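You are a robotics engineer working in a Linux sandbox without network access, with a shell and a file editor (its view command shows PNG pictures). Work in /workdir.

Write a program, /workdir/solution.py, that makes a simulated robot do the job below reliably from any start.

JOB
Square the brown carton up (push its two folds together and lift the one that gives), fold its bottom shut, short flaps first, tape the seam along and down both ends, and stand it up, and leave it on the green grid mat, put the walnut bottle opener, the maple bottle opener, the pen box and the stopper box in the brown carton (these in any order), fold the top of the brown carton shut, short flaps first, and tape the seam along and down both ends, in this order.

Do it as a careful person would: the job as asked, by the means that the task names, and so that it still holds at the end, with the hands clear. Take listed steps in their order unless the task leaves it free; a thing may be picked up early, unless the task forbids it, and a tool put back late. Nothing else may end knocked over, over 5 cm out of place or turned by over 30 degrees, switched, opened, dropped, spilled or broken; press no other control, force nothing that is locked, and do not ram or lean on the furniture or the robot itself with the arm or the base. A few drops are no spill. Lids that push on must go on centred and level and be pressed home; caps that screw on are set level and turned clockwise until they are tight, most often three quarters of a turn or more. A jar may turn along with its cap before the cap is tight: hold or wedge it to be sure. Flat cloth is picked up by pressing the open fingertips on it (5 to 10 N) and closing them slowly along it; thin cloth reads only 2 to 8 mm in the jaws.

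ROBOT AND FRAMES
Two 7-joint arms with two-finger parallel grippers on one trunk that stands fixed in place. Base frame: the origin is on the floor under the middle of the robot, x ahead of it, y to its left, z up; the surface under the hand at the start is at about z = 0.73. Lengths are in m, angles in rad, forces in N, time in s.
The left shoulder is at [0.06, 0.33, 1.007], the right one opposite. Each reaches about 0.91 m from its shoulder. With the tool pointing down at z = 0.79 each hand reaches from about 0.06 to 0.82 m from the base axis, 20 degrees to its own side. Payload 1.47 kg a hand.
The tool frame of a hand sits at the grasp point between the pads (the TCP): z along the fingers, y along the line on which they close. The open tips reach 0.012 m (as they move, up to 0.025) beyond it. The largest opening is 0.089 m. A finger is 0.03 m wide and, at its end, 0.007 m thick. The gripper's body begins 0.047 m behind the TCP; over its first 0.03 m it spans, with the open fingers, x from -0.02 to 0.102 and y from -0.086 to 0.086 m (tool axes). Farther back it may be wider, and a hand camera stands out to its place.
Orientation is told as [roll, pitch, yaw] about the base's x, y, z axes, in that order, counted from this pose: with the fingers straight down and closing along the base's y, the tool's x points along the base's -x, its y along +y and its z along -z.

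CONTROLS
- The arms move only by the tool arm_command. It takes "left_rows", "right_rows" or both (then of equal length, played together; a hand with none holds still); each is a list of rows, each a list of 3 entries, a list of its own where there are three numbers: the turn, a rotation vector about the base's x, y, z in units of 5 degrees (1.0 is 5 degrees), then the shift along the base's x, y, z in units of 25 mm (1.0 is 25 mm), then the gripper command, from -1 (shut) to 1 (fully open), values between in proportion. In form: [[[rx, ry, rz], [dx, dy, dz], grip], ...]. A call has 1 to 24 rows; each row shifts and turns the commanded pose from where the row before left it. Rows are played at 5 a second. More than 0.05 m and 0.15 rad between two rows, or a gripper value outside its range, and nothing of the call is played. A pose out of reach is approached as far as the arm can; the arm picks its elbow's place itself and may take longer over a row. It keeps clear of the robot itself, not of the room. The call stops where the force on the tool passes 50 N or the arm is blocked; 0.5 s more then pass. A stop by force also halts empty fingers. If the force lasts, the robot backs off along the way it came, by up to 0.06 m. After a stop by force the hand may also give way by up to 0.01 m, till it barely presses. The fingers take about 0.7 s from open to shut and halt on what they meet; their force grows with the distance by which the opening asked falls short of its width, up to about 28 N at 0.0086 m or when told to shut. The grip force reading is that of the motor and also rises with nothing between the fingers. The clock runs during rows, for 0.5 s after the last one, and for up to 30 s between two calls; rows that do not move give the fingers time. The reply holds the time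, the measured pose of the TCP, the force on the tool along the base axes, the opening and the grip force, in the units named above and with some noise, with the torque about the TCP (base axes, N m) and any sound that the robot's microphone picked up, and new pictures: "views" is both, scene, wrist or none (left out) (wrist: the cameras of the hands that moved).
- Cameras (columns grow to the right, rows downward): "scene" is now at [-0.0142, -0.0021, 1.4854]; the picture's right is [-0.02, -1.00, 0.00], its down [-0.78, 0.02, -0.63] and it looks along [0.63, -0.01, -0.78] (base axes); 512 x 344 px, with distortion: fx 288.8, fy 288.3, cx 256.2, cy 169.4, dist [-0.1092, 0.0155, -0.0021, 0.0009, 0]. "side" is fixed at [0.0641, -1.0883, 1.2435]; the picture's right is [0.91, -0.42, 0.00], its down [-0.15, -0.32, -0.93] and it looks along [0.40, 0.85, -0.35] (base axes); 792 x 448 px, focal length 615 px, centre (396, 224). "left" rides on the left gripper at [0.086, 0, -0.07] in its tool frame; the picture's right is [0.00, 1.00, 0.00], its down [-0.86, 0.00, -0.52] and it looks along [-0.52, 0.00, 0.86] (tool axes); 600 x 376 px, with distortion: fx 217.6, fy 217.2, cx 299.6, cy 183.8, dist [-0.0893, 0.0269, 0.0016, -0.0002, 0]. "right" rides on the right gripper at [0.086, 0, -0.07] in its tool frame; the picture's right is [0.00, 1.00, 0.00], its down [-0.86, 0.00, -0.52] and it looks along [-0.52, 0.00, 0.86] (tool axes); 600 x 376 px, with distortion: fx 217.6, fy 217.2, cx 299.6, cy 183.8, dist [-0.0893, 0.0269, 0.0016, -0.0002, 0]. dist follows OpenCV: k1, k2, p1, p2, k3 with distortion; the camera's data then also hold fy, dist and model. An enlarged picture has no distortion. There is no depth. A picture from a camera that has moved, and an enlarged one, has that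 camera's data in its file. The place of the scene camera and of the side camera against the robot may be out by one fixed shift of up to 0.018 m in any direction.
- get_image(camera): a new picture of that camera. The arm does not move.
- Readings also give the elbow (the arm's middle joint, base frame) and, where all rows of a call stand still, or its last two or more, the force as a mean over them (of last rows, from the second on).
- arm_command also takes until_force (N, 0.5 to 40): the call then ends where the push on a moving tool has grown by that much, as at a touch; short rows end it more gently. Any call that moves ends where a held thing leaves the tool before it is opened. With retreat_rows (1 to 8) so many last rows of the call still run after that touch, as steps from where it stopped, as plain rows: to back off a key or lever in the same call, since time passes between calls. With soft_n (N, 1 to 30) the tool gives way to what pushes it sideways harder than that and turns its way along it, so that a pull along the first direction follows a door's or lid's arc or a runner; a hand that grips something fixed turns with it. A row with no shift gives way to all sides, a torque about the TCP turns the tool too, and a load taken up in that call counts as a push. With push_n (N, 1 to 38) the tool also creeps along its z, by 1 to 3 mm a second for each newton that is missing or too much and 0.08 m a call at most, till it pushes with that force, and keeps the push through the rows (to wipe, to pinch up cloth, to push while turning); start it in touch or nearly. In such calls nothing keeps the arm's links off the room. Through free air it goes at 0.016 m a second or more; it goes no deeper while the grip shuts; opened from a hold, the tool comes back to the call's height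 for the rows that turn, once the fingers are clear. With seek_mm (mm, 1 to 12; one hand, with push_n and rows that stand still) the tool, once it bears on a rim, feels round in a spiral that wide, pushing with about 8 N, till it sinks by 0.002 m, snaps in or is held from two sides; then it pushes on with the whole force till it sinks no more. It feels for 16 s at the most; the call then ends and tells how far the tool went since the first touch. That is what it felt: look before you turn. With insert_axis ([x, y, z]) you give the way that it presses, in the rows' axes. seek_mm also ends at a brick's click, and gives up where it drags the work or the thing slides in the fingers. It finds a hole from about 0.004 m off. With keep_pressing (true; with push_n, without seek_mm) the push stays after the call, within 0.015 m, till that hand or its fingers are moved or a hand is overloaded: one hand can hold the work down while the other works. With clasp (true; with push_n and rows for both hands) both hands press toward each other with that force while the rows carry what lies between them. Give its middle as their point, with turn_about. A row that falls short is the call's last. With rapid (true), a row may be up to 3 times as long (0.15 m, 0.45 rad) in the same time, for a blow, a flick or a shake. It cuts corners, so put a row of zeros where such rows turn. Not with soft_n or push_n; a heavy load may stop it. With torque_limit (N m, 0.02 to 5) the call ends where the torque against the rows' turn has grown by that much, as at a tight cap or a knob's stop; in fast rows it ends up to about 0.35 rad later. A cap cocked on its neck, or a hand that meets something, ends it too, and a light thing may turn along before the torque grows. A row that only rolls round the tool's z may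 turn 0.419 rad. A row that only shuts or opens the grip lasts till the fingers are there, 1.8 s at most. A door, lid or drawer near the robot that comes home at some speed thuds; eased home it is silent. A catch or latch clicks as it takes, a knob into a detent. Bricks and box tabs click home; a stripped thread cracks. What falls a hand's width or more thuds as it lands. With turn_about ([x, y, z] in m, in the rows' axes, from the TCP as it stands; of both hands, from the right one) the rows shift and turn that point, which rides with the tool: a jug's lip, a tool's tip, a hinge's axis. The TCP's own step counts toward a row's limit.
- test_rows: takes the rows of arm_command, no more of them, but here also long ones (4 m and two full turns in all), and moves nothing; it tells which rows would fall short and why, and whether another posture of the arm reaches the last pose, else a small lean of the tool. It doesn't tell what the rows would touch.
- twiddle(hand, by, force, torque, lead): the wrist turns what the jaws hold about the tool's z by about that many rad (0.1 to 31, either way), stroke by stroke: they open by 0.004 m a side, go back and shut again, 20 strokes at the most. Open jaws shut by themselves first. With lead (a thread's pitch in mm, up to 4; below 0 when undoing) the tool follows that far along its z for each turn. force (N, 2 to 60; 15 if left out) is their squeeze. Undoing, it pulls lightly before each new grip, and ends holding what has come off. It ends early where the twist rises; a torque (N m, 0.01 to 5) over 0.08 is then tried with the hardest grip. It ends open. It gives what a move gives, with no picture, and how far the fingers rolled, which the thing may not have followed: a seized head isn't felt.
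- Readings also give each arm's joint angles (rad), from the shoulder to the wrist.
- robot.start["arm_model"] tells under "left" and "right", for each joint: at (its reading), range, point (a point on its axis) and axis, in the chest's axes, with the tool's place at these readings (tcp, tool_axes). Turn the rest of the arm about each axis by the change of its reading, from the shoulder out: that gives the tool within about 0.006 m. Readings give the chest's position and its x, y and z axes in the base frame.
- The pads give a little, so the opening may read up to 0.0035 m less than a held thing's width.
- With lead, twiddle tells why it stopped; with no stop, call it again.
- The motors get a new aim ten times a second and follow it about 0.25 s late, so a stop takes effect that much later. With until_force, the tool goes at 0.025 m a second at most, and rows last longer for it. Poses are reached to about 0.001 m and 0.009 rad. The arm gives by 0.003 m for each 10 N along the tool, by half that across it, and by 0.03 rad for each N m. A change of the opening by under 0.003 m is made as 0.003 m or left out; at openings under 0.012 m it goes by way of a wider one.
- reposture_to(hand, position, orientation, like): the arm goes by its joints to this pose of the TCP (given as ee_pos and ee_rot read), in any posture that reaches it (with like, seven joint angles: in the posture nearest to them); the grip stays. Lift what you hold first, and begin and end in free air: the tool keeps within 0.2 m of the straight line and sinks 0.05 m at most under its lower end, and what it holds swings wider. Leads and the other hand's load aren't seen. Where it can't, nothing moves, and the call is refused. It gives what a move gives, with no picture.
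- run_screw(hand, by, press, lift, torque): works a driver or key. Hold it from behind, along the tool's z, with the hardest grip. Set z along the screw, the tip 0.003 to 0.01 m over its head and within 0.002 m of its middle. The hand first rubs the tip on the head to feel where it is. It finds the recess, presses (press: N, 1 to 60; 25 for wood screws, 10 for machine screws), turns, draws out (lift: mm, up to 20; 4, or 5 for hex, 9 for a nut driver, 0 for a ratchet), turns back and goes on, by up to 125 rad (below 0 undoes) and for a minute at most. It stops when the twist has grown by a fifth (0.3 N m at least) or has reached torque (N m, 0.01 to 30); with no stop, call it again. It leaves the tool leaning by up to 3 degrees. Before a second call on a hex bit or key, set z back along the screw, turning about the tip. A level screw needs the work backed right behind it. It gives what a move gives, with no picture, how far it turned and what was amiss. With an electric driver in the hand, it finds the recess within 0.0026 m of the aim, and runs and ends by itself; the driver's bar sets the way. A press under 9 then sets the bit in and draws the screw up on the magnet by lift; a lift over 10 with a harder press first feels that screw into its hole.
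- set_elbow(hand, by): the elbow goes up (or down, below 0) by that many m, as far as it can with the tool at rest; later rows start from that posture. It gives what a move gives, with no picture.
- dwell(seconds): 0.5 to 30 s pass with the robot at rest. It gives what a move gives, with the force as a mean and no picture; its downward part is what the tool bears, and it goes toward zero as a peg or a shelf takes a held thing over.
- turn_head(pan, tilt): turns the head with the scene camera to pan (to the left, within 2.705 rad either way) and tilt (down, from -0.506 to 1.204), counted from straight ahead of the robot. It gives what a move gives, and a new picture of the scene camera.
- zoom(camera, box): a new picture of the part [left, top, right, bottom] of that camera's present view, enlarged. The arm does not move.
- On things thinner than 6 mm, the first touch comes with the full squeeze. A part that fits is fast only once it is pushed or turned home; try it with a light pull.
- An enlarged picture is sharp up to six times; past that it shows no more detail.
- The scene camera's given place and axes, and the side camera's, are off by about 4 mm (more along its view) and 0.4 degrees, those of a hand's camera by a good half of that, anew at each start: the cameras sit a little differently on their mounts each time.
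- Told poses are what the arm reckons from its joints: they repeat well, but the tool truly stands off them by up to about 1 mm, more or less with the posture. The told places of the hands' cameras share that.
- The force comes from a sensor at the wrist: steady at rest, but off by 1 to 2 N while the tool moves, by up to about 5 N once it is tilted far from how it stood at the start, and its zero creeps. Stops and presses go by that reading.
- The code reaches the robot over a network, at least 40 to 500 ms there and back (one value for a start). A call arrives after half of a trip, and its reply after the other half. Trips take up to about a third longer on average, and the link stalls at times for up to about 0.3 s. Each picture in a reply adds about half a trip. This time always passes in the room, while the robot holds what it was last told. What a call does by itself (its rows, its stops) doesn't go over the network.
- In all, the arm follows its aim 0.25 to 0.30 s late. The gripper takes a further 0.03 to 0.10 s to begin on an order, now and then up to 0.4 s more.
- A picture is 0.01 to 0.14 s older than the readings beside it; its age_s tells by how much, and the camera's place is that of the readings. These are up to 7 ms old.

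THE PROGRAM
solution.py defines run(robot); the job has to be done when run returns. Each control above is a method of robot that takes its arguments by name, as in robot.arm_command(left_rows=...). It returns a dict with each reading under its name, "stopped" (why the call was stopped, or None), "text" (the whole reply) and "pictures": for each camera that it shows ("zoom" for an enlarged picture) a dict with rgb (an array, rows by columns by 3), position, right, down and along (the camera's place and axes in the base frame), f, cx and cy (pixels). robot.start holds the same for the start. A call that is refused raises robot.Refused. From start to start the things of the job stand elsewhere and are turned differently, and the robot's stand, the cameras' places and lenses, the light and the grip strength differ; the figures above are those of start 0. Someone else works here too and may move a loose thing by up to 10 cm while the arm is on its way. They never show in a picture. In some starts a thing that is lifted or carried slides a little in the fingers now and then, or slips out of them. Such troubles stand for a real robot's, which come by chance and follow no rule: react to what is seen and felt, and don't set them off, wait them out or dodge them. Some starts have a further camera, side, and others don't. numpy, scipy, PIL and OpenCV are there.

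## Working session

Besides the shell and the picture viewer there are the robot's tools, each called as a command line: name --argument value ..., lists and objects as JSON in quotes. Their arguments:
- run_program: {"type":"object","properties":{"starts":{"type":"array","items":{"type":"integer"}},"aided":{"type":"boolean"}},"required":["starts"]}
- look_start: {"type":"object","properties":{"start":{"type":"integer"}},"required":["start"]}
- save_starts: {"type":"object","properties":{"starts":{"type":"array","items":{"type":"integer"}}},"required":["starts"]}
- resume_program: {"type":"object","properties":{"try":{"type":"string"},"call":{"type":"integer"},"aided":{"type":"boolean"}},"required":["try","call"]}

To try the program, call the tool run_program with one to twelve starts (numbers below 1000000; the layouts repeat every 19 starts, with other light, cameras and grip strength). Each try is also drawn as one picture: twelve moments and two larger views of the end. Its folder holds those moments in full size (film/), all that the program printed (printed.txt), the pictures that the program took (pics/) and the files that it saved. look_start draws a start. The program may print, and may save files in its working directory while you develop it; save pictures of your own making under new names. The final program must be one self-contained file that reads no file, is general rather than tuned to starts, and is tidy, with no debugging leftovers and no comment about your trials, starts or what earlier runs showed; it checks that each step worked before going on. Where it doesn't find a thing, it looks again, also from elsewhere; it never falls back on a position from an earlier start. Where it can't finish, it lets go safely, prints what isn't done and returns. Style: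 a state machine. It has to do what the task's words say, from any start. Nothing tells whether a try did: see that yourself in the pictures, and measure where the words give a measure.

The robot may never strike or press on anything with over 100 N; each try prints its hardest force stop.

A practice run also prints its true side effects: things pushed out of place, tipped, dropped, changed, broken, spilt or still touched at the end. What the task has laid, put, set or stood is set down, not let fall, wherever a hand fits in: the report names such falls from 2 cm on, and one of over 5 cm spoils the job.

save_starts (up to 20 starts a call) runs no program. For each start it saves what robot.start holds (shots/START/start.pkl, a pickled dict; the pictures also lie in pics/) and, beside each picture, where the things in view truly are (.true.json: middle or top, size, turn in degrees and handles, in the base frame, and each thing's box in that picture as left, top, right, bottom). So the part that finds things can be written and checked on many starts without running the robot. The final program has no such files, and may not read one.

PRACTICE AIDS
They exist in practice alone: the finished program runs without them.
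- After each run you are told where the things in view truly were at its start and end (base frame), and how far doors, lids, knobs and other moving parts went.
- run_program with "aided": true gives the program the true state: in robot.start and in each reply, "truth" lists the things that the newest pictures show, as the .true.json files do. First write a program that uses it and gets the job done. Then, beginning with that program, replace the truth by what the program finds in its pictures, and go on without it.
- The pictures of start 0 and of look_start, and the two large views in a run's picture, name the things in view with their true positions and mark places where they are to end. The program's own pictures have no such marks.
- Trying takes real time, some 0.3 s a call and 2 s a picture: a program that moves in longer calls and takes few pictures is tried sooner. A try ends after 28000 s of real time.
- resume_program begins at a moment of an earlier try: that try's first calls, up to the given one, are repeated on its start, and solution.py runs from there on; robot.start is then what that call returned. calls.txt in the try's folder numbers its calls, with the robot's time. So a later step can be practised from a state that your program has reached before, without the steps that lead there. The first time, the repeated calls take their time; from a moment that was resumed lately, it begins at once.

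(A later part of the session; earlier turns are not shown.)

```bash
cd /workdir && cat src/d_job.py | sed -n 1,520p
```

```text
# ---------------------------------------------------------------- the job

STEPS = ('square the carton', 'fold and tape its bottom', 'stand it up on the mat',
         *(f'put the {name} in' for name in GOODS), 'fold and tape its top', 'leave the tape gun in its place')

# The state that takes over after trouble in a state; any other state is tried again.
FALLBACK = {
    'survey': 'review_mat',
    **dict.fromkeys(('make_room', 'square', 'upend', 'overfold'), 'review'),
    **dict.fromkeys(('short_flaps', 'straighten', 'long_flaps', 'shut', 'check_tape', 'turn_over', 'shift_carton',
                     'seek_good'), 'review_carton'),
    **dict.fromkeys(('first_end', 'seam', 'last_end', 'down_end'), 'leave_seam'),
    **dict.fromkeys(('take_gun', 'fetch_gun', 'draw_gun', 'flip_gun', 'topple_gun', 'lift_gun', 'put_gun'),
                    'review_gun'),
    **dict.fromkeys(('pick', 'draw_good', 'fetch', 'stow', 'retrieve'), 'review_goods'),
}
MOST_VISITS = 16


class Job:
    """The state machine: each state is a method that returns the name of the next one."""

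    def __init__(self, robot):
        self.robot = robot
        self.arms = Arms(robot)
        self.eyes = Eyes(robot, self.arms)
        self.visits = Counter()
        self.done = set()
        self.mat = self.box = self.work = self.flaps = None
        self.upright = self.barred = self.holding_flaps = False
        # The gun: where it lies and belongs; the hand's lean on it, and its pose as planned with and as first seen.
        self.gun = self.gun_home = self.hold = self.first_seen = None
        self.lean = UPRIGHT
        # Taping: each hand's force in free air, the height at which the roller presses, and where the seam ends.
        self.free = {}
        self.ride = self.far = None
        # The goods still to pack and their places; a free spot within easy reach; how the present one is held.
        self.waiting, self.goods = list(GOODS), {}
        self.spot = self.choice = self.held = None
        # Where the present good was last known to be; the carton's inside before it came, and its place in there.
        self.last_known = 'table'
        self.contents = self.inside = None

    def stage(self, state):
        """What the visits of a state are counted by."""
        return state, self.upright, len(self.waiting)

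    def step(self, state):
        """Runs one state and names the next."""
        self.visits[self.stage(state)] += 1
        if self.visits[self.stage(state)] > MOST_VISITS:
            return 'give_up'
        try:
            return getattr(self, state)()
        except (Trouble, self.robot.Refused) as trouble:
            print(f'{state}: {trouble}')
            return FALLBACK.get(state, state)

    # -- after trouble

    def back_off(self, *hands):
        """Lowers what the hands hold till it stands, opens them a little, draws them back and parks them."""
        arms = self.arms
        for hand in hands:
            arms.sync(hand)
            if arms.loads.pop(hand, None):
                arms.shift(hand, (TABLE - arms.point[hand][2]) * EZ, step=0.005, touch=4)
        arms.move(**{hand: [Aim(width=min(arms.width(hand) + 0.02, WIDEST), rows=4)] for hand in hands})
        back = {hand: arms.point[hand] - 0.04 * arms.axes[hand][:, 2] for hand in hands if arms.point[hand][2] < 1.04}
        if back:
            with suppress(Trouble, self.robot.Refused):
                arms.move(step=0.02, **{hand: [Aim(point), Aim(vec(*point[:2], max(1.04, point[2])))]
                                        for hand, point in back.items()})
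        arms.park(*hands)

    def draw_in(self, hand, name, body, way):
        """Presses the fingertips on a body that lies too far off to be gripped, and drags it some way nearer."""
        arms = self.arms
        tips = vec(*body.mean(axis=0)[:2], body[:, 2].max() + 0.006)
        back = arms.homeward(hand, tips)
        axes = leaning(-back, back, 55)
        touch = Aim(tips - axes @ vec(-FINGER_HALF, 0, tip_reach(0)), axes, 0.015)
        if arms.spare_reach(hand, touch) < 0:
            raise Trouble(f'the {name} is out of reach')
        arms.swing_to(hand, arms.over(hand, touch), axes, POSTURE['park'][hand])
        arms.go(hand, Aim(touch.point + 0.03 * EZ, width=touch.width), touch, step=0.02, rest=3)
        arms.press(hand, -EZ, 6, arms.force(hand), 1500, 0.018)
        arms.shift(hand, way * back, step=0.005)
        arms.go(hand, Aim(arms.point[hand] + 0.03 * EZ), Aim(arms.over(hand, touch)))

    def review_mat(self):
        """Takes the hands back over the table, to look for the mat afresh."""
        for hand in HANDS[::-1]:
            self.arms.swing_to(hand, LOOKOUT[hand], HAND_DOWN, POSTURE['lookout'][hand])
        return 'survey'

    def review(self):
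        """Sees how far the carton has been opened and stood up."""
        self.back_off(*HANDS)
        self.box = self.eyes.any_carton(self.mat)
        if self.box.point[2] > TABLE:
            return 'overfold'
        return 'upend' if self.box.shear > 35 else 'make_room'

    def review_carton(self):
        """Sees where the carton stands and how far its flaps are folded."""
        self.back_off(*HANDS)
        self.holding_flaps = False
        self.box, self.flaps = self.eyes.standing_carton(self.box, OPEN, SHORTS_IN, HALF_SHUT, SHUT, free='left')
        if abs(self.box.shear - 90) > 8 and max(self.flaps) < 25 and not self.upright:
            return 'overfold'
        if apart(self.box, self.work) > 0.03:
            return 'shift_carton'
        if self.upright and self.waiting:
            return 'seek_good'
        if min(self.flaps) > 75:
            return 'check_tape'
        if min(self.flaps) > 22:
            return 'shut'
        return 'straighten' if self.barred else 'short_flaps'

    def review_gun(self):
        """Puts the gun back if it is still held; otherwise sees where it lies."""
        if 'right' in self.arms.loads and self.gun.rest == 'plate':
            return 'put_gun'
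        self.back_off('right')
        self.gun = self.eyes.gun(Place(*(self.gun_home.point + 0.1 * EX), 0), (0.28, 0.3), free='right')
        return 'take_gun'

    def review_goods(self):
        """Lays a good that is still held back on the table; otherwise sees to the carton."""
        if 'left' not in self.arms.loads:
            return 'review_carton'
        self.arms.go('left', Aim(vec(*self.arms.point['left'][:2], self.hub()[2])), step=0.02)
        return 'fetch'

    def give_up(self):
        """Sets down what the hands hold and takes them away."""
        last = [move for hand, move in zip(HANDS, (self.fetch, self.put_gun)) if hand in self.arms.loads]
        for move in (*last, lambda: self.back_off(*HANDS)):
            with suppress(Trouble, self.robot.Refused):
                move()
        return 'report'

    # -- looking round

    def see_carton(self, *expected):
        """Finds the standing carton anew; it has to be square, at the work place, and folded about as expected."""
        box, flaps = self.eyes.standing_carton(self.box, *expected)
        self.box = Place(*box.point, box.yaw)
        if abs(box.shear - 90) > 8 or np.abs(flaps - np.array(expected)).min(axis=0).max() > 25:
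            raise Trouble('the carton is not folded as it should be')
        if apart(box, self.work) > 0.035:
            raise Trouble('the carton is not at the work place')
        return self.box

    def find_good(self, name):
        return self.eyes.good(name, Place(*self.mat.at(0.04, 0.38, 0), 0), (0.28, 0.33), free='left')

    def survey(self):
        """Sees the mat with each hand's camera from both sides, which trues the cameras."""
        arms, eyes = self.arms, self.eyes
        lane = {'left': 0.05, 'right': -0.3}
        arms.move(**{hand: [Aim(vec(0.45, lane[hand], 1.03), HAND_DOWN, WIDEST)] for hand in HANDS})
        views = [eyes.glance(hand) for hand in HANDS]
        for hand in HANDS:
            arms.swing_to(hand, vec(0.62, lane[hand], 1.03), tool(-EZ, EX), POSTURE['park'][hand])
            views.append(eyes.glance(hand))
        arms.park(*HANDS)
        eyes.face_table()
        self.mat = eyes.calibrate(views)
        return 'find_things'

    def find_things(self):
        """Finds the goods and the gun."""
        self.goods = {name: self.find_good(name) for name in GOODS}
        self.gun = self.gun_home = self.eyes.gun(Place(*self.mat.at(0, -0.35, 0), 0), (0.2, 0.16), free='right')
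        self.box = Place(*self.mat.at(0, 0.075, 0), 0, FLAT_SHEAR)
        return 'make_room'

    def obstacles(self):
        """The outlines of the loose things on the table."""
        shapes = [good_shape(name, place) for name, place in self.goods.items()] + [gun_shape(self.gun_home)]
        return np.vstack([footprint(shape) for shape in shapes])

    def goods_edge(self):
        """The y of the goods' rightmost corner."""
        return min(good_shape(name, place)[0][:, 1].min() for name, place in self.goods.items())

    def work_place(self, slack, z):
        """Where both hands reach the carton best, at most some way before the mat's middle, and clear of the goods."""
        x, y, _ = self.mat.point
        return Place(np.clip(0.55, x - slack, x + 0.04),
                     np.clip(-0.15, y - 0.04, min(y + 0.09, self.goods_edge() - 0.145)), z, WORK_YAW)

    # -- squaring

    def make_room(self):
        """Slides the flat carton till there is room for the fingers at both of its folds."""
        arms, mat, obstacles = self.arms, self.mat.point, self.obstacles()
        flat = self.box = self.eyes.lying_carton(self.box, free='left')
        centre = flat.at(0, -0.075, 0)

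        def moved(x, y, yaw):
            return Place(*(centre + vec(x, y, 0)), flat.yaw + yaw)

        def room(place):
            away = FLAT[1] / 2 + 0.023
            gaps = [clearance(Place(*place.at(0, side * away, 0), place.yaw), (0.1, 0.03), obstacles)
                    for side in (1, -1)]
            return min(*gaps, arms.spare_reach('left', Aim(place.at(0, away, 0.17), HAND_DOWN)))

        def depth(place):
            return prism(place, rectangle(*FLAT), 0, 0)[:, 0].max()

        def merit(slide):
            place = moved(*slide)
            swept = min(clearance(moved(*(share * slide)), FLAT, obstacles) for share in (0.25, 0.5, 0.75, 1))
            if swept < least or depth(place) > deepest or place.point[0] < mat[0] - 0.09:
                return -1
            return (min(room(place), 0.016) - 0.04 * np.linalg.norm(slide[:2])
                    - 0.0001 * abs(slide[2]) - 0.00005 * abs(place.yaw))

        now = moved(0, 0, 0)
        if room(now) > 0.005:
            return 'square'
        least, deepest = min(0.005, clearance(now, FLAT, obstacles)), max(depth(now), mat[0] + 0.14)
        slides = vec(*product(np.arange(-0.1, 0.045, 0.01), np.arange(-0.08, 0.085, 0.01), range(-16, 17, 4)))
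        goal = moved(*max(slides, key=merit))
        if room(goal) < room(now) + 0.003:
            if room(now) > 0:
                return 'square'
            raise Trouble('there is no room at the folds of the flat carton')
        top = (2 * BOARD + tip_reach(0.08)) * EZ
        arms.go('right', Aim(centre + 0.2 * EZ, tool(-EZ, flat.ex), 0.08), Aim(centre + top + 0.03 * EZ))
        arms.go('right', Aim(centre + top + 0.004 * EZ), step=0.015, rest=3)
        arms.press('right', -EZ, 8, arms.force('right'), 2500, 0.015)
        arms.go('right', Aim(arms.point['right'] + goal.point - centre, tool(-EZ, goal.ex)), step=0.005, swing=0.03)
        arms.shift('right', 0.15 * EZ)
        arms.park('right')
        return 'make_room'

    def square(self):
        """Pushes the folds together with the sides of the fingers till the carton gives, and opens it past square."""
        arms, mat, flat = self.arms, self.mat.point, self.box
        corner = flat.at(0, -0.11, 0)
        fold = {'left': flat.at(0, 0.11, 0),
                'right': corner + 0.15 * (sin(flat.shear) * EZ - cos(flat.shear) * flat.ey)}
        out = {hand: SIDE[hand] * flat.ey for hand in HANDS}
        beside = {hand: vec(*fold[hand][:2], max(TABLE, fold[hand][2] - 0.012)) + 0.021 * out[hand] for hand in HANDS}
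        for hand in HANDS:
            arms.swing_to(hand, beside[hand] + 0.17 * EZ, tool(-EZ, out[hand]), POSTURE['fold'][hand])
        if apart(flat, self.eyes.lying_carton(flat, above='left')) > 0.012:
            raise Trouble('the flat carton has been moved')
        arms.move(**{hand: [Aim(beside[hand] + 0.08 * EZ, width=0.05)] for hand in HANDS})
        arms.approach(**{hand: [Aim(beside[hand] + 0.025 * EZ)] for hand in HANDS})
        arms.shift('left', -0.003 * out['left'])
        if not arms.shift('right', -0.026 * out['right'], step=0.001, touch=4):
            raise Trouble('the folds were not where they were seen')
        arms.shift('right', -0.005 * out['right'], rest=2)

        contact = vec(-0.015, 0, 0.018)
        axes = dict(arms.axes)
        offset = {hand: arms.point[hand] + axes[hand] @ contact - fold[hand] for hand in HANDS}
        left_end = min(self.goods_edge() - 0.065, max(0.0, mat[1] + 0.11))
        stage = vec(np.clip(0.57 + 0.4 * left_end, mat[0] - 0.08, mat[0] + 0.09), left_end - 0.22, TABLE)

        def hold(opened, raised, lean, carried):
            """Both hands at the folds, with the carton opened and its front wall raised about their corner."""
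            yaw = turn(EZ, -flat.yaw * carried)
            along, pivot = yaw @ flat.ey, corner + (stage - corner) * carried
            left = pivot + yaw @ offset['left'] + 0.22 * (cos(raised) * along + sin(raised) * EZ)
            right = pivot + yaw @ offset['right'] + 0.15 * (sin(opened - raised) * EZ - cos(opened - raised) * along)
            left_axes, right_axes = turn(np.cross(EZ, along), lean) @ yaw @ axes['left'], yaw @ axes['right']
            return Aim(left - left_axes @ contact, left_axes), Aim(right - right_axes @ contact, right_axes)

        def through(*keys):
            for begin, end in zip(vec(*keys), vec(*keys)[1:]):
                count = int(np.abs((end - begin) * [1, 1, 1, 40]).max() / 2.5) + 1
                left, right = zip(*(hold(*key) for key in np.linspace(begin, end, count + 1)[1:]))
                arms.move(left=left, right=right)

        def gives(*keys):
            """The carton may snap open with a jolt that stops the move, so the push that remains is what tells."""
            with suppress(Trouble):
                through(*keys)
            return np.linalg.norm(arms.force('left')) < 16

        # The carton gives most readily while its folds are level; if it holds out, they are rocked.
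        shut, level = (flat.shear, 0, 0, 0), (52, 21, 0, 0)
        if not gives(shut, level) and not gives(level, (58, 18, 0, 0), (58, 30, 0, 0), level):
            through(level, shut)
            arms.move(step=0.003, **{hand: [Aim(beside[hand] + 0.025 * EZ)] for hand in HANDS})
            raise Trouble('the carton did not give')
        try:
            through(level, (65, 36, 8, 0.5), (90, 45, 10, 1), (115, 52, 10, 1),
                    (105, 42, 14, 1), (98, 25, 22, 1), (95, 8, 24, 1))
        finally:
            arms.shift('right', -0.06 * EY, step=0.004)
            arms.shift('left', 0.025 * EY, step=0.003)
        arms.move(left=[Aim(arms.point['left'] + vec(0, 0.03, 0.12)), Aim(arms.point['left'] + vec(-0.05, 0.12, 0.25))],
                  right=[Aim(arms.point['right'] + vec(0, -0.03, 0.08)), Aim(arms.point['right'] + vec(0, -0.1, 0.15))])
        arms.park('right')
        self.box = Place(stage[0], stage[1] + 0.11, TABLE, 0, 60)
        return 'upend'

    def upend(self):
        """Takes the lying carton by its upper bottom flap and stands it on its top flaps."""
        arms = self.arms
        box = self.eyes.lying_carton(self.box)
        if box.shear < 35:
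            raise Trouble('the carton has not stayed open')
        hinge = box.at(-HALF_HIGH, 0.04 - HALF_WIDE * cos(box.shear), 0.15 * sin(box.shear) + 0.005)

        def pitched(degrees):
            return box.axes @ turn(EY, degrees) @ turn(EZ, -45) @ tool(EX, -EY)

        flap = hinge + box.axes @ vec(-0.064, 0, 0.003)
        raised = hinge + box.axes @ turn(EY, 25) @ vec(-0.064, 0, 0)
        ahead = pitched(25)[:, 2]
        arms.swing_to('left', vec(0.52, flap[1] + 0.03, 1.02), pitched(25), POSTURE['upend'])
        arms.go('left', Aim(flap - 0.07 * ahead + 0.07 * EZ, width=0.08), Aim(flap - 0.06 * ahead), Aim(flap),
                step=0.02)
        arms.go('left', *(Aim(flap + (raised - flap) * k, width=0.08 * (1 - k), rows=2) for k in (0.25, 0.5, 0.75, 1)),
                rest=4)
        x = 0.06 + max(self.mat.point[0] - 0.085, min(box.point[0], 0.55)) - box.point[0]
        y = 0.07 - HALF_WIDE * cos(box.shear)
        arms.go('left', Aim(raised + 0.02 * box.ex + 0.07 * EZ, pitched(45)),
                Aim(box.at(x - 0.02, y, 0.27), pitched(80)), Aim(box.at(x + 0.005, y, 0.27), pitched(100)),
                step=0.01, swing=0.05)
        arms.go('left', Aim(box.at(x + 0.005, y, 0.249)), Aim(box.at(x, y, 0.239), pitched(90)), step=0.005, swing=0.05)
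        arms.go('left', Aim(width=0.04, rows=4), Aim(box.at(x, y + 0.05, 0.30)), Aim(box.at(x - 0.05, y + 0.25, 0.33)),
                step=0.025)
        centre = box.at(x - HALF_WIDE * sin(box.shear), y - 0.04, ON_FLAPS - TABLE)
        self.box = Place(*centre, box.yaw, box.shear)
        return 'overfold'

    def overfold(self):
        """Bends the upright creases past square, so that they stay so, and sets the carton at the work place."""
        arms = self.arms
        box, _ = self.eyes.standing_carton(self.box, OPEN)

        def hold(place, lift):
            axes = turn(EZ, place.shear - 90) @ leaning(place.ex, -place.ex, 15)
            return {hand: Aim(place.at(0, SIDE[hand] * HALF_LONG, 0.101 + lift), axes) for hand in HANDS}

        for hand, aim in hold(box, 0.085).items():
            arms.swing_to(hand, aim.point, aim.axes, POSTURE['pinch'][hand])
        arms.move(step=0.02, **{hand: [Aim(width=0.05, rows=2), aim, Aim(width=0, rows=5)]
                                for hand, aim in hold(box, 0).items()})
        work = self.work_place(0.06, box.point[2])
        near = box.point - 0.02 * EX
        keys = [hold(box, 0.01)] + [hold(Place(*near, box.yaw, shear), 0.01) for shear in (140, 90)]
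        keys += [hold(Place(*(near + (work.point - near) * k), box.yaw + (work.yaw - box.yaw) * k), 0.01)
                 for k in np.linspace(0.2, 1, 5)]
        arms.move(step=0.015, swing=0.06, **{hand: [key[hand] for key in keys] for hand in HANDS})
        arms.move(step=0.005, **{hand: [aim, Aim(width=0.04, rows=4)] for hand, aim in hold(work, 0).items()})
        arms.move(step=0.02, **{hand: [aim] for hand, aim in hold(work, 0.06).items()})
        self.box = self.work = work
        return 'short_flaps'

    # -- flaps

    def short_flaps(self):
        """Folds both short flaps against each other; the right hand's open fingers end holding both down."""
        arms = self.arms
        box = self.see_carton(OPEN, SHORTS_IN)
        self.done.add('square the carton')

        def on_flap(side, x, angle, radius, gap):
            """A point over the outer face of a short flap."""
            gap += BOARD / 2
            return box.at(x, side * (HALF_LONG - radius * sin(angle) + gap * cos(angle)),
                          HALF_HIGH - 0.004 + radius * cos(angle) + gap * sin(angle))

        def left(angle, radius=0.0, gap=0.0):
            lean = np.interp(angle, [40, 90], [20, 38])
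            axes = leaning(box.ey, box.ey, lean)
            tip = on_flap(1, 0.018, angle, radius + np.interp(angle, [0, 55], [0.06, 0.041]),
                          gap + FINGER_HALF * abs(cos(angle + lean)))
            return Aim(tip - tip_reach(0) * axes[:, 2], axes, 0)

        def right(angle, radius=0.0, gap=0.0):
            tip = on_flap(-1, 0.018, angle, radius + np.interp(angle, [0, 55, 90], [0.065, 0.056, 0.067]), gap)
            return Aim(tip + WIDEST / 2 * box.ey + tip_reach(WIDEST) * EZ, tool(-EZ, box.ex), WIDEST)

        arms.wind('left', Aim(box.at(0.018, HALF_LONG + 0.06, 0.19), left(0).axes, 0))
        arms.wind('right', right(0, 0.082, 0.015))
        arms.move(left=[left(0, 0.042, 0.02)], right=[right(0, 0.047, 0.015)])
        arms.move(left=[left(0, 0, 0.015)], right=[right(0, 0, 0.015)], step=0.02)
        both = np.linspace(0, 55, 12)
        if arms.move(left=[left(a) for a in both], right=[right(a) for a in both], touch=12):
            self.barred = True
            raise Trouble('the short flaps are barred')
        arms.go('left', *(left(a) for a in np.linspace(60, 96, 8)))
        arms.go('right', *(right(a) for a in np.linspace(60, 93, 8)), rest=2)
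        arms.go('left', Aim(arms.point['left'] + 0.02 * EZ + 0.01 * box.ey), Aim(box.at(0.0, HALF_LONG + 0.06, 0.15)),
                step=0.02)
        return 'long_flaps'

    def pinch_flap(self, side, angle, *keys):
        """Pinches a long flap at its edge, and leads it through some places of the carton and angles of its own."""
        def pinch(box, angle, lift=0.0):
            roll = turn(box.ey, -side * angle)
            return Aim(box.at(side * HALF_WIDE, 0, HALF_HIGH) + roll @ ((FLAP + lift) * EZ), roll @ tool(-EZ, -box.ey))

        above = pinch(self.box, angle, 0.07)
        self.arms.swing_to('right', above.point, above.axes, POSTURE['fold']['right'])
        self.arms.go('right', Aim(width=0.05, rows=4), pinch(self.box, angle), Aim(width=0, rows=5),
                     *(pinch(*key) for key in keys), Aim(width=0.05, rows=4), pinch(*keys[-1], 0.07),
                     step=0.012, swing=0.05)

    def straighten(self):
        """Bends each long flap back a little, since one that leans in bars the way of the short ones."""
        self.barred = False
        for side in (1, -1):
            self.pinch_flap(side, 0, (self.box, -16), (self.box, -3))
        return 'review_carton'

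    def shift_carton(self):
        """Brings a carton that has been moved back to the work place: by its near flap, or clasped if it is shut."""
        if self.flaps[0] > 60:
            self.carry(self.box, [(self.work, 0)])
        else:
            self.pinch_flap(-1, self.flaps[0], (self.work, self.flaps[0]))
        self.box = self.work
        return 'review_carton'

    def crease(self, hand, angle, back=0.0, lift=0.0, width=None):
        """A hand at the end of a long flap: the left hand takes the near one, the right hand the far one."""
        side, box = SIDE[hand], self.box
        roll = turn(box.ey, side * angle)
        axes = roll @ leaning(side * box.ey, side * box.ey, 57)
        point = box.at(-side * HALF_WIDE, side * 0.106, HALF_HIGH) + roll @ (0.064 * EZ)
        return Aim(point - back * axes[:, 2] + lift * EZ, axes, width)

    def long_flaps(self):
        """Creases each long flap with a pinch, so that it stays leaning in over the short ones."""
        arms, box = self.arms, self.box
        for hand in HANDS:
            if hand == 'right':
                arms.go(hand, Aim(arms.point[hand] + 0.11 * EZ), self.crease(hand, 18, 0.0, 0.06, 0.07), step=0.03)
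            arms.go(hand, self.crease(hand, 18, 0.015, 0.05, 0.07), self.crease(hand, 18), Aim(width=0, rows=5),
                    step=0.02)
            arms.go(hand, *(self.crease(hand, angle) for angle in np.linspace(22, 68, 11)))
        arms.move(**{hand: [self.crease(hand, angle) for angle in np.linspace(63, 42, 5)] for hand in HANDS})
        arms.move(step=0.02, **{hand: [Aim(width=0.03, rows=3), self.crease(hand, 42, 0.08)] for hand in HANDS})
        arms.move(**{hand: [Aim(box.at(0, SIDE[hand] * 0.24, 0.2), leaning(box.ex, SIDE[hand] * box.ey, 20))]
                     for hand in HANDS})
        return 'shut'

    def shut(self):
        """Presses both long flaps flat with the left hand's fingers astride the seam, and holds them so."""
        arms = self.arms
        box = self.see_carton(HALF_SHUT, SHUT)
        axes = leaning(-box.ey, box.ey, 40)

        def astride(angle, lift=0.0):
            width = min(WIDEST, 2 * (HALF_WIDE - 0.057 * sin(angle) + BOARD / 2 * cos(angle)))
            tips = box.at(0, 0.075, HALF_HIGH + 0.057 * cos(angle) + BOARD / 2 * sin(angle) + lift)
            return Aim(tips - axes @ vec(-0.015, 0, tip_reach(width)), axes, width)

        arms.go('left', Aim(box.at(0, 0.2, 0.2), axes, WIDEST), astride(36, 0.04), rest=2)
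        self.free['left'] = arms.force('left')
        arms.go('left', astride(36), *(astride(angle) for angle in np.linspace(40, 90, 13)), astride(90, -0.007),
                step=0.015, rest=2)
        self.press_flaps()
        self.holding_flaps = True
        return 'take_gun'

    def press_flaps(self):
        self.arms.press('left', -EZ, 17, self.free['left'], 1800, 0.04)

    # -- tape

    def gun_grasp(self, gun, lift=0.0, tip=0.0, width=None):
        """The right hand at the gun, which may be lifted, or tipped onto its right rim."""
        grip = gun_grip(gun, *self.lean)
        rim, tipped = gun.at(0, -0.055, -GUN_HEIGHT), turn(gun.ex, tip)
        point = rim + tipped @ (grip.point - rim) - lift * grip.axes[:, 2]
        return self.arms.reachable('right', Aim(point, tipped @ grip.axes, width))

    def least_lean(self, gun):
        """The pitch and roll of the most upright grip on the gun that the arm reaches, clear of the carton; or None."""
        def cost(lean):
            return np.hypot(lean[0], 2 * lean[1]) + 8000 * max(0, 0.008 - self.room_at_carton(gun_grip(gun, *lean)))

        leans = [lean for lean in product(range(-20, 31, 10), range(-30, 31, 10))
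                 if self.arms.spare_reach('right', gun_grip(gun, *lean)) > 0.02]
        return min(leans, key=cost, default=None)

    def gun_ready(self):
        """The pose beside the carton in which the wrist is already bent back, and its joint angles."""
        joints = vec(*POSTURE['tape'])
        joints[0] += self.box.point[1] + 0.2
        return Aim(*self.arms.chain['right'].forward(joints)[:2]), joints

    def roller(self, along, over, tilt):
        """The right hand's pose that puts the roller at a place in the seam's plane, with the handle leaning ahead."""
        box = self.box
        gun = turn(-box.ex, tilt) @ np.column_stack([-EZ, -box.ey, -box.ex])
        return Aim(box.at(0, along, TOP + over) + gun @ (self.hold.point - GUN_ROLLER), gun @ self.hold.axes)

    def roller_place(self):
        """Where the roller is, in the numbers that roller() takes."""
        point, axes = self.arms.pose('right')
        gun = self.box.axes.T @ axes @ self.hold.axes.T
        _, along, height = self.box.local(point) - gun @ (self.hold.point - GUN_ROLLER)
        return along, height - TOP, np.arctan2(-gun[1, 0], -gun[2, 0]) / DEG

    def see_hold(self):
        """Takes account of how the gun has shifted in the fingers, unless that is too much to tape with."""
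        _, _, deeper, pitch, _ = self.eyes.gun_in_hand() - self.first_seen
        if abs(pitch) > 6.5 or abs(deeper) > 0.008:
            raise Trouble('the tape gun has turned in the fingers')
        trust = pitch ** 2 / (pitch ** 2 + 2 ** 2)
        self.hold = Aim(GUN_GRASP + trust * deeper * EZ, turn(EY, trust * pitch) @ GUN_HOLD)
```

```bash
cd /workdir && cat src/d_job.py | sed -n 520,1100p
```

```text
    def find_gun_below(self, gun):
        """A close look at the gun from the right hand."""
        grip = gun_grip(gun, *self.lean)
        view = Aim(grip.point + grip.axes @ vec(-0.04, 0, -0.147), grip.axes, WIDEST)
        self.arms.go('right', self.arms.reachable('right', view), step=0.03)
        if gun.rest != 'plate':
            # From straight above, the other ways in which the gun may rest are hard to tell apart.
            return self.eyes.gun(gun, (0.025, 0.025), [gun.rest], above='right')
        return self.eyes.gun(gun, above='right')

    def take_gun(self):
        """Grips the gun. If it does not lie in its place as it should, it is put there first."""
        arms = self.arms
        self.lean = self.least_lean(self.gun)
        if self.lean is None:
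            return 'draw_gun'
        above = self.gun_grasp(self.gun, 0.16)
        arms.go('right', Aim(vec(min(above.point[0] - 0.05, 0.6), min(above.point[1], self.box.point[1] - 0.28), 1.05)))
        arms.swing_to('right', above.point, above.axes, gun_posture(self.gun))
        gun = self.find_gun_below(self.gun)
        self.lean = self.least_lean(gun)
        if gun_moved(gun, self.gun) and not gun_moved(self.gun, self.gun_home) and self.lean == UPRIGHT:
            self.gun_home = gun
        self.gun = gun
        if self.lean is None:
            return 'draw_gun'
        thick = RESTS[gun.rest].thick
        arms.go('right', self.gun_grasp(gun, 0.12, width=thick + 0.028), self.gun_grasp(gun, 0.06), step=0.02)
        arms.approach(right=[self.gun_grasp(gun)])
        self.done.discard(STEPS[-1])
        arms.grasp('right', GUN, 0.8 * thick, 1.35 * thick)
        if gun.rest != 'plate':
            return 'flip_gun' if gun.rest == 'hub' else 'topple_gun'
        if not self.holding_flaps or self.lean != UPRIGHT or gun_moved(gun, self.gun_home):
            return 'fetch_gun'
        self.first_seen = self.eyes.gun_in_hand()
        return 'lift_gun'

    def fetch_gun(self):
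        """Lifts a gun that is out of place. If it has to be turned round, that is done well away from the carton."""
        arms, gun, home = self.arms, self.gun, self.gun_home
        arms.go('right', self.gun_grasp(gun, 0.02), step=0.005)
        arms.go('right', self.gun_grasp(gun, 0.16), step=0.02)
        if cos(gun.yaw - home.yaw) < cos(45):
            clear = vec(0.5, self.box.point[1] - 0.37, 0.93)
            arms.go('right', Aim(clear), step=0.02)
            arms.swing_to('right', clear, self.gun_grasp(home).axes, POSTURE['gun'])
        return 'put_gun'

    def draw_gun(self):
        """Drags a gun that is out of reach nearer."""
        self.arms.park('right')
        self.draw_in('right', GUN, gun_shape(self.gun)[0], 0.13)
        return 'review_gun'

    def flip_gun(self):
        """Turns the gun end over end. It is held by its tail, where its weight makes it swing in the fingers."""
        arms, gun = self.arms, self.gun
        tail = vec(0.4, self.gun_home.point[1], TABLE + GUN_HEIGHT + 0.004)

        def arc(end, ahead, degrees):
            """Where the tail is when it is raised about the nose."""
            return end + 0.28 * ((1 - cos(degrees)) * ahead + sin(degrees) * EZ)

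        start = arms.point['right']
        way_up = [*(arc(start, gun.ex, degrees) for degrees in (15, 30, 45, 60)), start + 0.33 * EZ]
        arms.go('right', *(arms.reachable('right', Aim(point, arms.axes['right'])) for point in way_up), step=0.015)
        arms.swing_to('right', tail + vec(0.06, 0, 0.33), tool(-EZ, EX), POSTURE['park']['right'])
        arms.go('right', Aim(axes=leaning(EX, EX, 50), rows=12), Aim(rows=3), Aim(axes=leaning(EX, -EX, 30), rows=16))
        arms.go('right', *(Aim(arc(tail, EX, degrees)) for degrees in (60, 45, 30, 15, 3)), step=0.012)
        arms.go('right', Aim(tail - 0.005 * EZ), step=0.003, touch=5)
        arms.release('right', 0.05)
        return 'review_gun'

    def topple_gun(self):
        """Slides the gun, which stands on edge, to where there is room round it, and tips it over onto its plate."""
        arms, gun = self.arms, self.gun
        fall = sin(RESTS[gun.rest].rolled) * gun.ey
        arm, axes = arms.point['right'] - gun.at(0, 0, -GUN_HEIGHT) - 0.024 * fall, arms.axes['right']
        # A handle that points up is brought down on the way; the gun then turns in the fingers.
        arm[2] = min(arm[2], 0.11)

        def tipped(foot, degrees):
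            roll = turn(np.cross(EZ, fall), degrees)
            return Aim(foot + roll @ arm, roll @ axes)

        foot = vec(self.mat.point[0] - 0.03, self.gun_home.point[1] - 0.04, TABLE + 0.002) - 0.055 * fall
        foot += arms.reachable('right', tipped(foot, 44)).point - tipped(foot, 44).point
        arms.go('right', *(tipped(foot, degrees) for degrees in range(0, 45, 11)), step=0.01, swing=0.06)
        return 'review_gun'

    def lift_gun(self):
        """Tips the gun on the table and carries it so, since its weight twists it in the fingers most when level."""
        arms, gun = self.arms, self.gun
        ready, joints = self.gun_ready()
        arms.go('right', *(self.gun_grasp(gun, 0, share * TIPPED) for share in (0.25, 0.5, 0.75, 1)),
                self.gun_grasp(gun, 0.02, TIPPED), step=0.005, swing=0.06)
        keys = np.linspace((*self.gun_grasp(gun, 0.1, TIPPED).point, gun.yaw - 180, gun.yaw - 90),
                           (*(ready.point + vec(0, 0.06, 0.02)), -115, -170), 5)
        arms.go('right', *(Aim(key[:3], leaning(*(turn(EZ, yaw) @ EX for yaw in key[3:]), TIPPED)) for key in keys),
                step=0.015, swing=0.08)
        arms.swing_to('right', ready.point, ready.axes, joints)
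        self.see_hold()
        return 'first_end'

    def first_end(self):
        """Sticks the tape to the right end wall and rolls it up that wall and onto the seam."""
        arms, box = self.arms, self.box
        wall = -END - ROLLER_RADIUS
        arms.go('right', self.roller(wall - 0.08, 0, -40), self.roller(wall - 0.03, -0.03, -40), step=0.03)
        self.see_hold()
        self.press_flaps()
        arms.go('right', self.roller(wall - 0.008, -TAIL, -40), step=0.01, rest=3)
        free = self.free['right'] = arms.force('right')
        along = wall - 0.008 + arms.press('right', box.ey, 5.2, free, 900, 0.03)
        edge = along - 0.006
        arms.heard('rip')
        for over, tilt in ((-0.032, -37), (-0.02, -33), (-0.008, -28)):
            arms.go('right', self.roller(along, over, tilt), step=0.004, rest=2)
            along += arms.press('right', box.ey, 5.2, free, 900, 0.008)
        arms.go('right', self.roller(along - 0.001, -0.002, -25), self.roller(edge + 0.0025, 0.009, -20),
                self.roller(edge + 0.005, 0.018, -10), self.roller(edge + 0.03, 0.018, 10),
                step=0.005, swing=0.1, rest=3)
        if not arms.heard('rip'):
            raise Trouble('the tape did not stick to the end wall')
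        ride = 0.018 - arms.press('right', -EZ, 5.5, free, 3000, 0.016)
        longer = (self.roller_place()[1] - ROLLER_RADIUS) / cos(10)
        self.hold = Aim(self.hold.point - longer * EX, self.hold.axes)
        self.ride, self.far = ride - longer * cos(10), edge + longer * sin(40) - 2 * wall
        arms.go('right', self.roller(-0.04, self.ride, 10), step=0.005)
        return 'seam'

    def seam(self):
        """The left hand makes way, and the roller goes along the seam, kept pressing."""
        arms, box = self.arms, self.box
        self.holding_flaps = False
        arms.shift('left', 0.025 * EZ, step=0.005)
        arms.go('left', Aim(box.at(0, 0.25, 0.17)), Aim(box.at(0, 0.35, 0.3), width=0.045))
        arms.swing_to('left', ASIDE, leaning(-box.ey, box.ey, 10), POSTURE['aside'])
        for leg in np.split(np.linspace((-0.04, 10), (self.far - 0.022, 65), 16)[1:], 3):
            arms.go('right', *(self.roller(along, self.ride - 0.002 * sin(tilt) ** 2, tilt) for along, tilt in leg),
                    step=0.009, rest=2)
            self.ride -= arms.press('right', -EZ, 5.2, self.free['right'], 1500, 0.01)
        return 'last_end'

    def last_end(self):
        """The left hand holds the carton down by its middle, since the roller is about to push it sideways."""
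        arms, box = self.arms, self.box
        back = unit(box.ey - box.ex)
        axes = leaning(-back, back, 17)
        tips = box.at(0, 0, TOP) - axes @ vec(-FINGER_HALF, 0, tip_reach(0.045))
        arms.go('left', Aim(box.at(0, 0.2, 0.31), axes), Aim(box.at(0, 0.07, 0.21)), Aim(tips + 0.05 * EZ),
                Aim(tips + 0.004 * EZ), rest=3)
        arms.press('left', -EZ, 13, arms.force('left'), 1500, 0.028)
        return 'down_end'

    def down_end(self):
        """Rolls the tape over the edge and down the left end wall, and tips the gun till its blade cuts."""
        arms, box, far = self.arms, self.box, self.far
        arms.go('right', self.roller(far - 0.012, self.ride - 0.002, 66), self.roller(far - 0.004, 0.004, 67),
                self.roller(far - 0.001, -0.003, 68), self.roller(far - 0.001, -0.01, 70), step=0.003, rest=3)
        wall = far - 0.001 - arms.press('right', -box.ey, 5.2, self.free['right'], 900, 0.016)
        sag = -0.01 - self.roller_place()[1]
        arms.go('right', self.roller(wall, sag - TAIL, 70), step=0.005, rest=2)
        arms.heard('snap')
        for tilt in (50, 41, 37, 32, 27):
            off_wall = max(0.0015, 0.0273 * sin(66 - tilt) - 0.012)
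            arms.go('right', self.roller(wall + off_wall, sag - TAIL, tilt), swing=0.06, rest=2)
            if arms.heard('snap'):
                return 'leave_seam'
        raise Trouble('no cut was heard')

    def leave_seam(self):
        """Takes the gun off the carton, then the left hand unless it holds the flaps, and draws the gun back."""
        arms, box = self.arms, self.box
        along, over, tilt = self.roller_place()
        if over < 0.025:
            along += np.sign(along) * np.interp(abs(along), [HALF_LONG - 0.01, END], [0, 0.025])
            tilt = 60 if along > 0.1 else tilt
            arms.go('right', self.roller(along, over + 0.004, tilt), step=0.01)
        if not self.holding_flaps and arms.point['left'][2] < box.point[2] + 0.2:
            arms.shift('left', 0.03 * EZ, step=0.01)
            arms.go('left', Aim(box.at(0, 0.07, 0.21)), Aim(box.at(0, 0.2, 0.31)), Aim(ASIDE))
        way_back = [key for key in ((0.05, 0.07, 40), (-0.1, 0.07, 0), (-0.24, 0.04, -30)) if key[0] < along]
        arms.go('right', self.roller(along, max(over, 0.03), tilt), *(self.roller(*key) for key in way_back),
                self.gun_ready()[0])
        return 'put_gun' if 'right' in arms.loads else 'review_gun'

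    def put_gun(self):
        """Lays the gun in its place and checks that it lies there."""
        arms, home = self.arms, self.gun_home
        tip = TIPPED if self.lean == UPRIGHT else 0
        above = self.gun_grasp(home, 0.18, tip)
        arms.swing_to('right', above.point, above.axes, POSTURE['tipped'])
        arms.go('right', self.gun_grasp(home, 0.03, tip), step=0.02)
        arms.go('right', *(self.gun_grasp(home, 0.006, share * tip) for share in (1, 0.75, 0.5, 0.25, 0)),
                step=0.008, swing=0.08, rest=2)
        arms.go('right', self.gun_grasp(home, -0.002), step=0.003, touch=7)
        arms.release('right', 0.05)
        arms.go('right', self.gun_grasp(home, 0.07), step=0.02)
        self.gun = self.find_gun_below(home)
        if self.holding_flaps or gun_moved(self.gun, home):
            return 'take_gun'
        self.done.add(STEPS[-1])
        arms.go('right', self.gun_grasp(home, 0.25))
        return 'check_tape'

    def check_tape(self):
        """Looks at the seam and at both end walls; where tape is missing, another strip is laid."""
        arms = self.arms
        box = self.see_carton(SHUT)
        shares = []
        for hand in HANDS:
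            out = SIDE[hand] * box.ey
            arms.swing_to(hand, box.at(0, SIDE[hand] * 0.19, 0.15), leaning(out, out - 0.5 * box.ex, 28),
                          POSTURE['fold'][hand])
            arms.go(hand, Aim(width=WIDEST))
            shares += self.eyes.tape_shares(box, hand)
        arms.move(**{hand: [Aim(box.at(0, SIDE[hand] * 0.27, 0.19))] for hand in HANDS})
        if min(shares) < 0.8:
            print('the tape does not cover the seam and both ends')
            arms.park(*HANDS)
            return 'shut'
        self.done.add('fold and tape its ' + ('top' if self.upright else 'bottom'))
        return 'finish' if self.upright else 'turn_over'

    # -- standing the carton up

    def clasp(self, place, roll, gap):
        """Both hands' fingertips at the end walls of the carton, which is rolled about its length."""
        aims, rolled = {}, turn(place.ey, roll)
        for hand, level in zip(HANDS, (110, 40)):
            pitch = np.interp(roll, [0, level, 180], [22, 0, -54])
            out = SIDE[hand] * place.ey
            axes = rolled @ tool(-cos(pitch) * out - sin(pitch) * EZ, EZ)
            away = END + FINGER_HALF * abs(sin(pitch)) + gap
            over = -0.01 + np.sign(pitch) * FINGER_HALF * (1 - cos(pitch))
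            aims[hand] = Aim(place.point + away * out + over * rolled[:, 2] - tip_reach(0.06) * axes[:, 2], axes, 0.06)
        return aims

    def carry(self, box, keys):
        """Clasps the carton, carries it through some places and rolls, sets it down at the last and lets go."""
        arms = self.arms

        def both(*poses):
            aims = [self.clasp(*pose) for pose in poses]
            return {hand: [aim[hand] for aim in aims] for hand in HANDS}

        for hand, aim in self.clasp(box, 0, 0.06).items():
            arms.swing_to(hand, aim.point + 0.1 * EZ, aim.axes, POSTURE['clasp'][hand])
        arms.move(step=0.025, rest=2, **both((box, 0, 0.05), (box, 0, 0.008)))
        free = {hand: arms.force(hand) for hand in HANDS}
        for gap in np.arange(-0.002, -0.016, -0.002):
            arms.move(step=0.004, rest=2, **both((box, 0, gap)))
            if min(SIDE[hand] * box.ey @ (arms.force(hand) - free[hand]) for hand in HANDS) > 7:
                break
        else:
            raise Trouble('the carton was not between the hands')
        goal, roll = keys[-1]
        keys = [(Place(*box.at(0, 0, 0.025), box.yaw), 0), *keys[:-1], (Place(*goal.at(0, 0, 0.03), goal.yaw), roll)]
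        arms.move(step=0.015, swing=0.1, **both(*((*key, gap) for key in keys)))
        arms.move(step=0.005, **both((Place(*goal.at(0, 0, 0.001), goal.yaw), roll, gap)))
        arms.move(step=0.003, **both((goal, roll, 0.01)))
        arms.move(**{hand: [Aim(aim.point + 0.02 * EZ), Aim(aim.point + 0.22 * EZ)]
                     for hand, aim in self.clasp(goal, roll, 0.04).items()})
        self.box = self.work = goal

    def turn_over(self):
        """Rolls the carton over in the air and stands it on its taped bottom, on the mat."""
        work = self.work_place(0.042, TABLE + HALF_HIGH + 0.002)
        air = Place(work.point[0] - 0.03, work.point[1], 0.92, work.yaw)
        self.carry(self.see_carton(SHUT), [(air, roll) for roll in range(10, 181, 10)] + [(work, 180)])
        self.upright = True
        self.arms.park(*HANDS)
        self.see_carton(OPEN)
        self.done.add('stand it up on the mat')
        return 'seek_good'

    # -- filling

    def grip_on(self, name, place, way, pitch, roll):
        """The left hand's pose round a good, with its camera toward one of the good's ends."""
        good = GOODS[name]
        _, wide, high = good.size
        ahead = way * place.ex
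        axes = turn(ahead, roll) @ leaning(ahead, -ahead, pitch)
        lowest = max(0.003, high - 0.02 - 0.03 * sin(pitch) - wide * abs(sin(roll)))
        level = lowest + FINGER_HALF * sin(pitch) + (wide / 2 + 0.007) * abs(sin(roll))
        tips = vec(*place.point[:2], TABLE + level) + good.offset * ahead
        return Aim(tips - tip_reach(wide) * axes[:, 2], axes, wide + 0.022)

    def room_at_carton(self, aim):
        """The gap between the standing carton and a hand in a pose."""
        half = aim.width / 2 + 0.0415
        corners = vec(*([x, y, -0.06] for x in (-0.02, 0.02) for y in (-half, half)),
                      [0.102, 0.025, -0.07], [0.102, -0.025, -0.07],
                      [-0.0625, 0, -0.115], [0, 0.052, -0.12], [0, -0.052, -0.12])
        seen = np.abs(self.box.local(aim.point + corners @ aim.axes.T)[:, :2]) - (HALF_WIDE, HALF_LONG)
        return seen.max(axis=1).min() - 0.005

    def best_grip(self, name, place, pitches, rolls):
        """The way, pitch and roll of the plainest grip that the arm reaches, or None."""
        back = self.arms.homeward('left', place.point)

        def merit(choice):
            aim = self.grip_on(name, place, *choice)
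            if self.arms.spare_reach('left', aim) < 0.005 or choice[0] * place.ex @ back > cos(35):
                return -np.inf
            return (1000 * min(self.room_at_carton(aim), 0.012) + 100 * min(self.arms.spare_reach('left', aim), 0.04)
                    - 0.5 * abs(choice[2]) - 0.1 * choice[1] - choice[0] * place.ex @ back)

        choice = max(product((1, -1), pitches, rolls), key=merit)
        return None if merit(choice) == -np.inf else choice

    def pick(self):
        """Picks the present good up. If that grip would not fit into the carton, the good is first laid down anew."""
        arms, name = self.arms, self.waiting[0]
        place = self.goods[name]
        choice = self.best_grip(name, place, [GOODS[name].pitch], (0, 7, -7))
        direct = choice and (place is self.spot or self.room_at_carton(self.grip_on(name, place, *choice)) > 0)
        if not direct:
            choice = self.best_grip(name, place, (15, 25, 35, 45), (0, 7, -7, 14, -14))
        if choice is None:
            return 'draw_good'
        grip = self.grip_on(name, place, *choice)
        arms.swing_to('left', arms.over('left', grip), grip.axes, POSTURE['fill'])
        arms.go('left', Aim(grip.point - 0.12 * grip.axes[:, 2], width=grip.width))
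        seen = self.eyes.good(name, place, above='left')
        self.goods[name] = Place(*seen.point, place.yaw + (seen.yaw - place.yaw + 90) % 180 - 90)
        if apart(seen, place) > 0.02:
            arms.go('left', Aim(arms.over('left', grip)))
            return 'pick'
        place = self.goods[name]
        grip = self.grip_on(name, place, *choice)
        arms.go('left', Aim(grip.point - 0.06 * grip.axes[:, 2], grip.axes), step=0.02)
        arms.approach(left=[grip])
        arms.grasp('left', name, 0.017, 0.052)
        self.held = grip.axes.T @ (vec(*place.point[:2], TABLE) - grip.point)
        self.spot = self.spot or place
        self.choice, self.last_known = choice, 'hand'
        arms.go('left', Aim(grip.point + 0.03 * EZ - 0.01 * grip.axes[:, 2]), Aim(arms.over('left', grip)), step=0.025)
        return 'stow' if direct and not self.on_edge() else 'fetch'

    def draw_good(self):
        """Drags a good that is out of reach nearer."""
        name = self.waiting[0]
        self.draw_in('left', name, good_shape(name, self.goods[name])[0], 0.06)
        return 'seek_good'

    def on_edge(self):
        """Whether the fingers hold a flat good by its faces."""
        return self.arms.width('left') < 0.031

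    def hub(self):
        """A point in free air beside the carton."""
        return vec(self.box.point[0] - 0.03, self.box.point[1] + 0.33, 1.02)

    def set_down(self, point, slack):
        """Lowers the good to a point, and lets go where it touches unless that is too far above."""
        arms = self.arms
        for touch in (2.5, 4):
            arms.go('left', Aim(rows=2))
            arms.go('left', Aim(point - 0.008 * EZ), step=0.003, touch=touch)
            if arms.point['left'][2] - point[2] < 0.008:
                break
        if arms.point['left'][2] - point[2] > slack:
            raise Trouble(f'the {self.waiting[0]} met something on its way down')
        arms.release('left', arms.width('left') + 0.009)

    def fetch(self):
        """Lays a good where the first one lay, within easy reach. One that is on edge is tilted, to lie down."""
        arms, name = self.arms, self.waiting[0]
        way, pitch, _ = self.choice
        place = Place(*self.spot.point, self.spot.yaw + (0 if way * self.spot.ex @ vec(0.9, -0.4, 0) > 0 else 180))
        level, *tilted = (self.grip_on(name, place, way, pitch, roll) for roll in (0, 45, -45))
        grip = max(tilted, key=self.room_at_carton) if self.on_edge() else level
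        arms.swing_to('left', arms.over('left', level), level.axes, POSTURE['fill'])
        arms.go('left', Aim(grip.point + 0.08 * EZ), Aim(grip.point + 0.04 * EZ, grip.axes), step=0.025)
        self.set_down(grip.point, 0.05)
        self.last_known = 'table'
        arms.go('left', Aim(grip.point - 0.06 * grip.axes[:, 2]), Aim(arms.over('left', level), level.axes), step=0.025)
        self.goods[name] = self.spot = place
        return 'pick' if apart(self.box, self.work) < 0.03 else 'review_carton'

    def in_carton(self, pitch, roll=0.0, yaw=0.0):
        """The left hand's axes in the carton, where it fits with its camera toward the right end."""
        return turn(EZ, yaw) @ turn(self.box.ey, roll) @ leaning(-self.box.ey, self.box.ey, pitch)

    def to_hub(self):
        """Takes the left hand beside the open carton, and sees where that stands."""
        self.arms.swing_to('left', self.hub(), self.in_carton(30), POSTURE['fill'])
        return self.see_carton(OPEN)

    def look_in(self):
        """How the carton's inside looks from above."""
        box = self.to_hub()
        self.arms.go('left', Aim(box.at(0, 0.03, 0.205), self.in_carton(30), WIDEST, rows=4))
        contents = self.eyes.contents(box)
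        self.arms.go('left', Aim(self.hub()))
        return contents

    @contextmanager
    def reaching_in(self, goal, pitch):
        """Takes the left hand down between the flaps to a pose, and out again whatever happens there."""
        arms, box = self.arms, self.box
        along = min(0.02, box.local(goal.point)[1])
        way_in = [Aim(box.at(0, along, 0.205), self.in_carton(30), goal.width),
                  Aim(box.at(0, along, 0.105), self.in_carton(max(17, pitch))), Aim(goal.point, goal.axes)]
        arms.go('left', Aim(box.at(0, 0.02, 0.245), way_in[0].axes), way_in[0], rest=2)
        try:
            if arms.go('left', *way_in[1:], step=0.008, swing=0.04, touch=5):
                raise Trouble('the left hand met something on its way into the carton')
            yield
        finally:
            way_out = [aim for aim in way_in[:0:-1] if aim.point[2] > arms.point['left'][2]]
            arms.go('left', *way_out, Aim(way_in[0].point, way_in[0].axes), step=0.015, swing=0.06)

    def seek_good(self):
        """Sees whether the present good is in the carton, laid or fallen; if it is not, finds it on the table."""
        name, contents = self.waiting[0], self.look_in()
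        self.inside = None if self.last_known == 'table' else newcomer(self.contents, contents)
        if not self.inside:
            self.arms.park('left')
            self.goods[name] = self.find_good(name)
        elif self.last_known == 'carton':
            self.done.add(f'put the {self.waiting.pop(0)} in')
        elif self.visits[self.stage('retrieve')] < 3:
            return 'retrieve'
        else:
            print(f'the {self.waiting.pop(0)} stays in the carton as it fell')
        self.contents, self.last_known = contents, 'table'
        if self.waiting:
            return 'pick'
        self.arms.park('left')
        return 'short_flaps'

    def stow(self):
        """Lays the good in its berth: the stopper box on the floor at one end, the others in a pile at the other."""
        name, box = self.waiting[0], self.to_hub()
        good = GOODS[name]
        under = sum(other.size[2] for key, other in GOODS.items()
                    if key not in self.waiting and other.berth[1] * good.berth[1] > 0)
        level = -HALF_HIGH + 1.5 * BOARD + under + good.size[1] / 2 * abs(sin(good.roll))
        berth = self.in_carton(good.pitch, good.roll, BERTH_YAW)
        down = box.at(*good.berth, level) - berth @ self.held
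        with self.reaching_in(Aim(down + 0.03 * EZ, berth), good.pitch):
            self.set_down(down, 0.02)
            self.last_known = 'carton'
            self.arms.shift('left', -0.012 * berth[:, 2], step=0.015)
        self.arms.go('left', Aim(self.hub()))
        return 'seek_good'

    def retrieve(self):
        """Takes out a good that has fallen into the carton, so that it can be laid in. Its height is felt for."""
        arms, name, box, fallen = self.arms, self.waiting[0], self.box, self.inside
        x, y, _ = fallen.point + (np.clip(fallen.point[1], -0.04, 0.04) - fallen.point[1]) * fallen.ey
        pitch, yaw = np.interp(y, [-0.03, 0.04], [25, 0]), np.clip(fallen.yaw, -30, 30)
        axes = min((self.in_carton(pitch, roll, yaw) for roll in range(-20, 21)),
                   key=lambda axes: abs(x - 0.09 * axes[:, 2] @ box.ex))
        with self.reaching_in(Aim(box.at(x, y, 0.06) - tip_reach(0) * axes[:, 2], axes, 0), pitch):
            if not arms.shift('left', -0.1 * EZ, step=0.005, touch=3):
                raise Trouble(f'the {name} was not felt')
            top = arms.point['left']
            arms.go('left', Aim(top + 0.012 * EZ), Aim(width=0.051, rows=5))
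            arms.go('left', Aim(top - 0.02 * EZ), step=0.004, touch=6)
            arms.grasp('left', name, 0.017, 0.05)
        self.choice = 1, pitch, 0
        arms.go('left', Aim(self.hub()))
        return 'fetch'

    def finish(self):
        """Takes the hands clear."""
        self.arms.park(*HANDS)
        return 'report'

    def report(self):
        """Tells what is not done."""
        left = [step for step in STEPS if step not in self.done]
        print('Not done: ' + '; '.join(left) if left else 'The job is done.')
        return 'stop'


def run(robot):
    job, state = Job(robot), 'survey'
    while state != 'stop':
        state = job.step(state)
```

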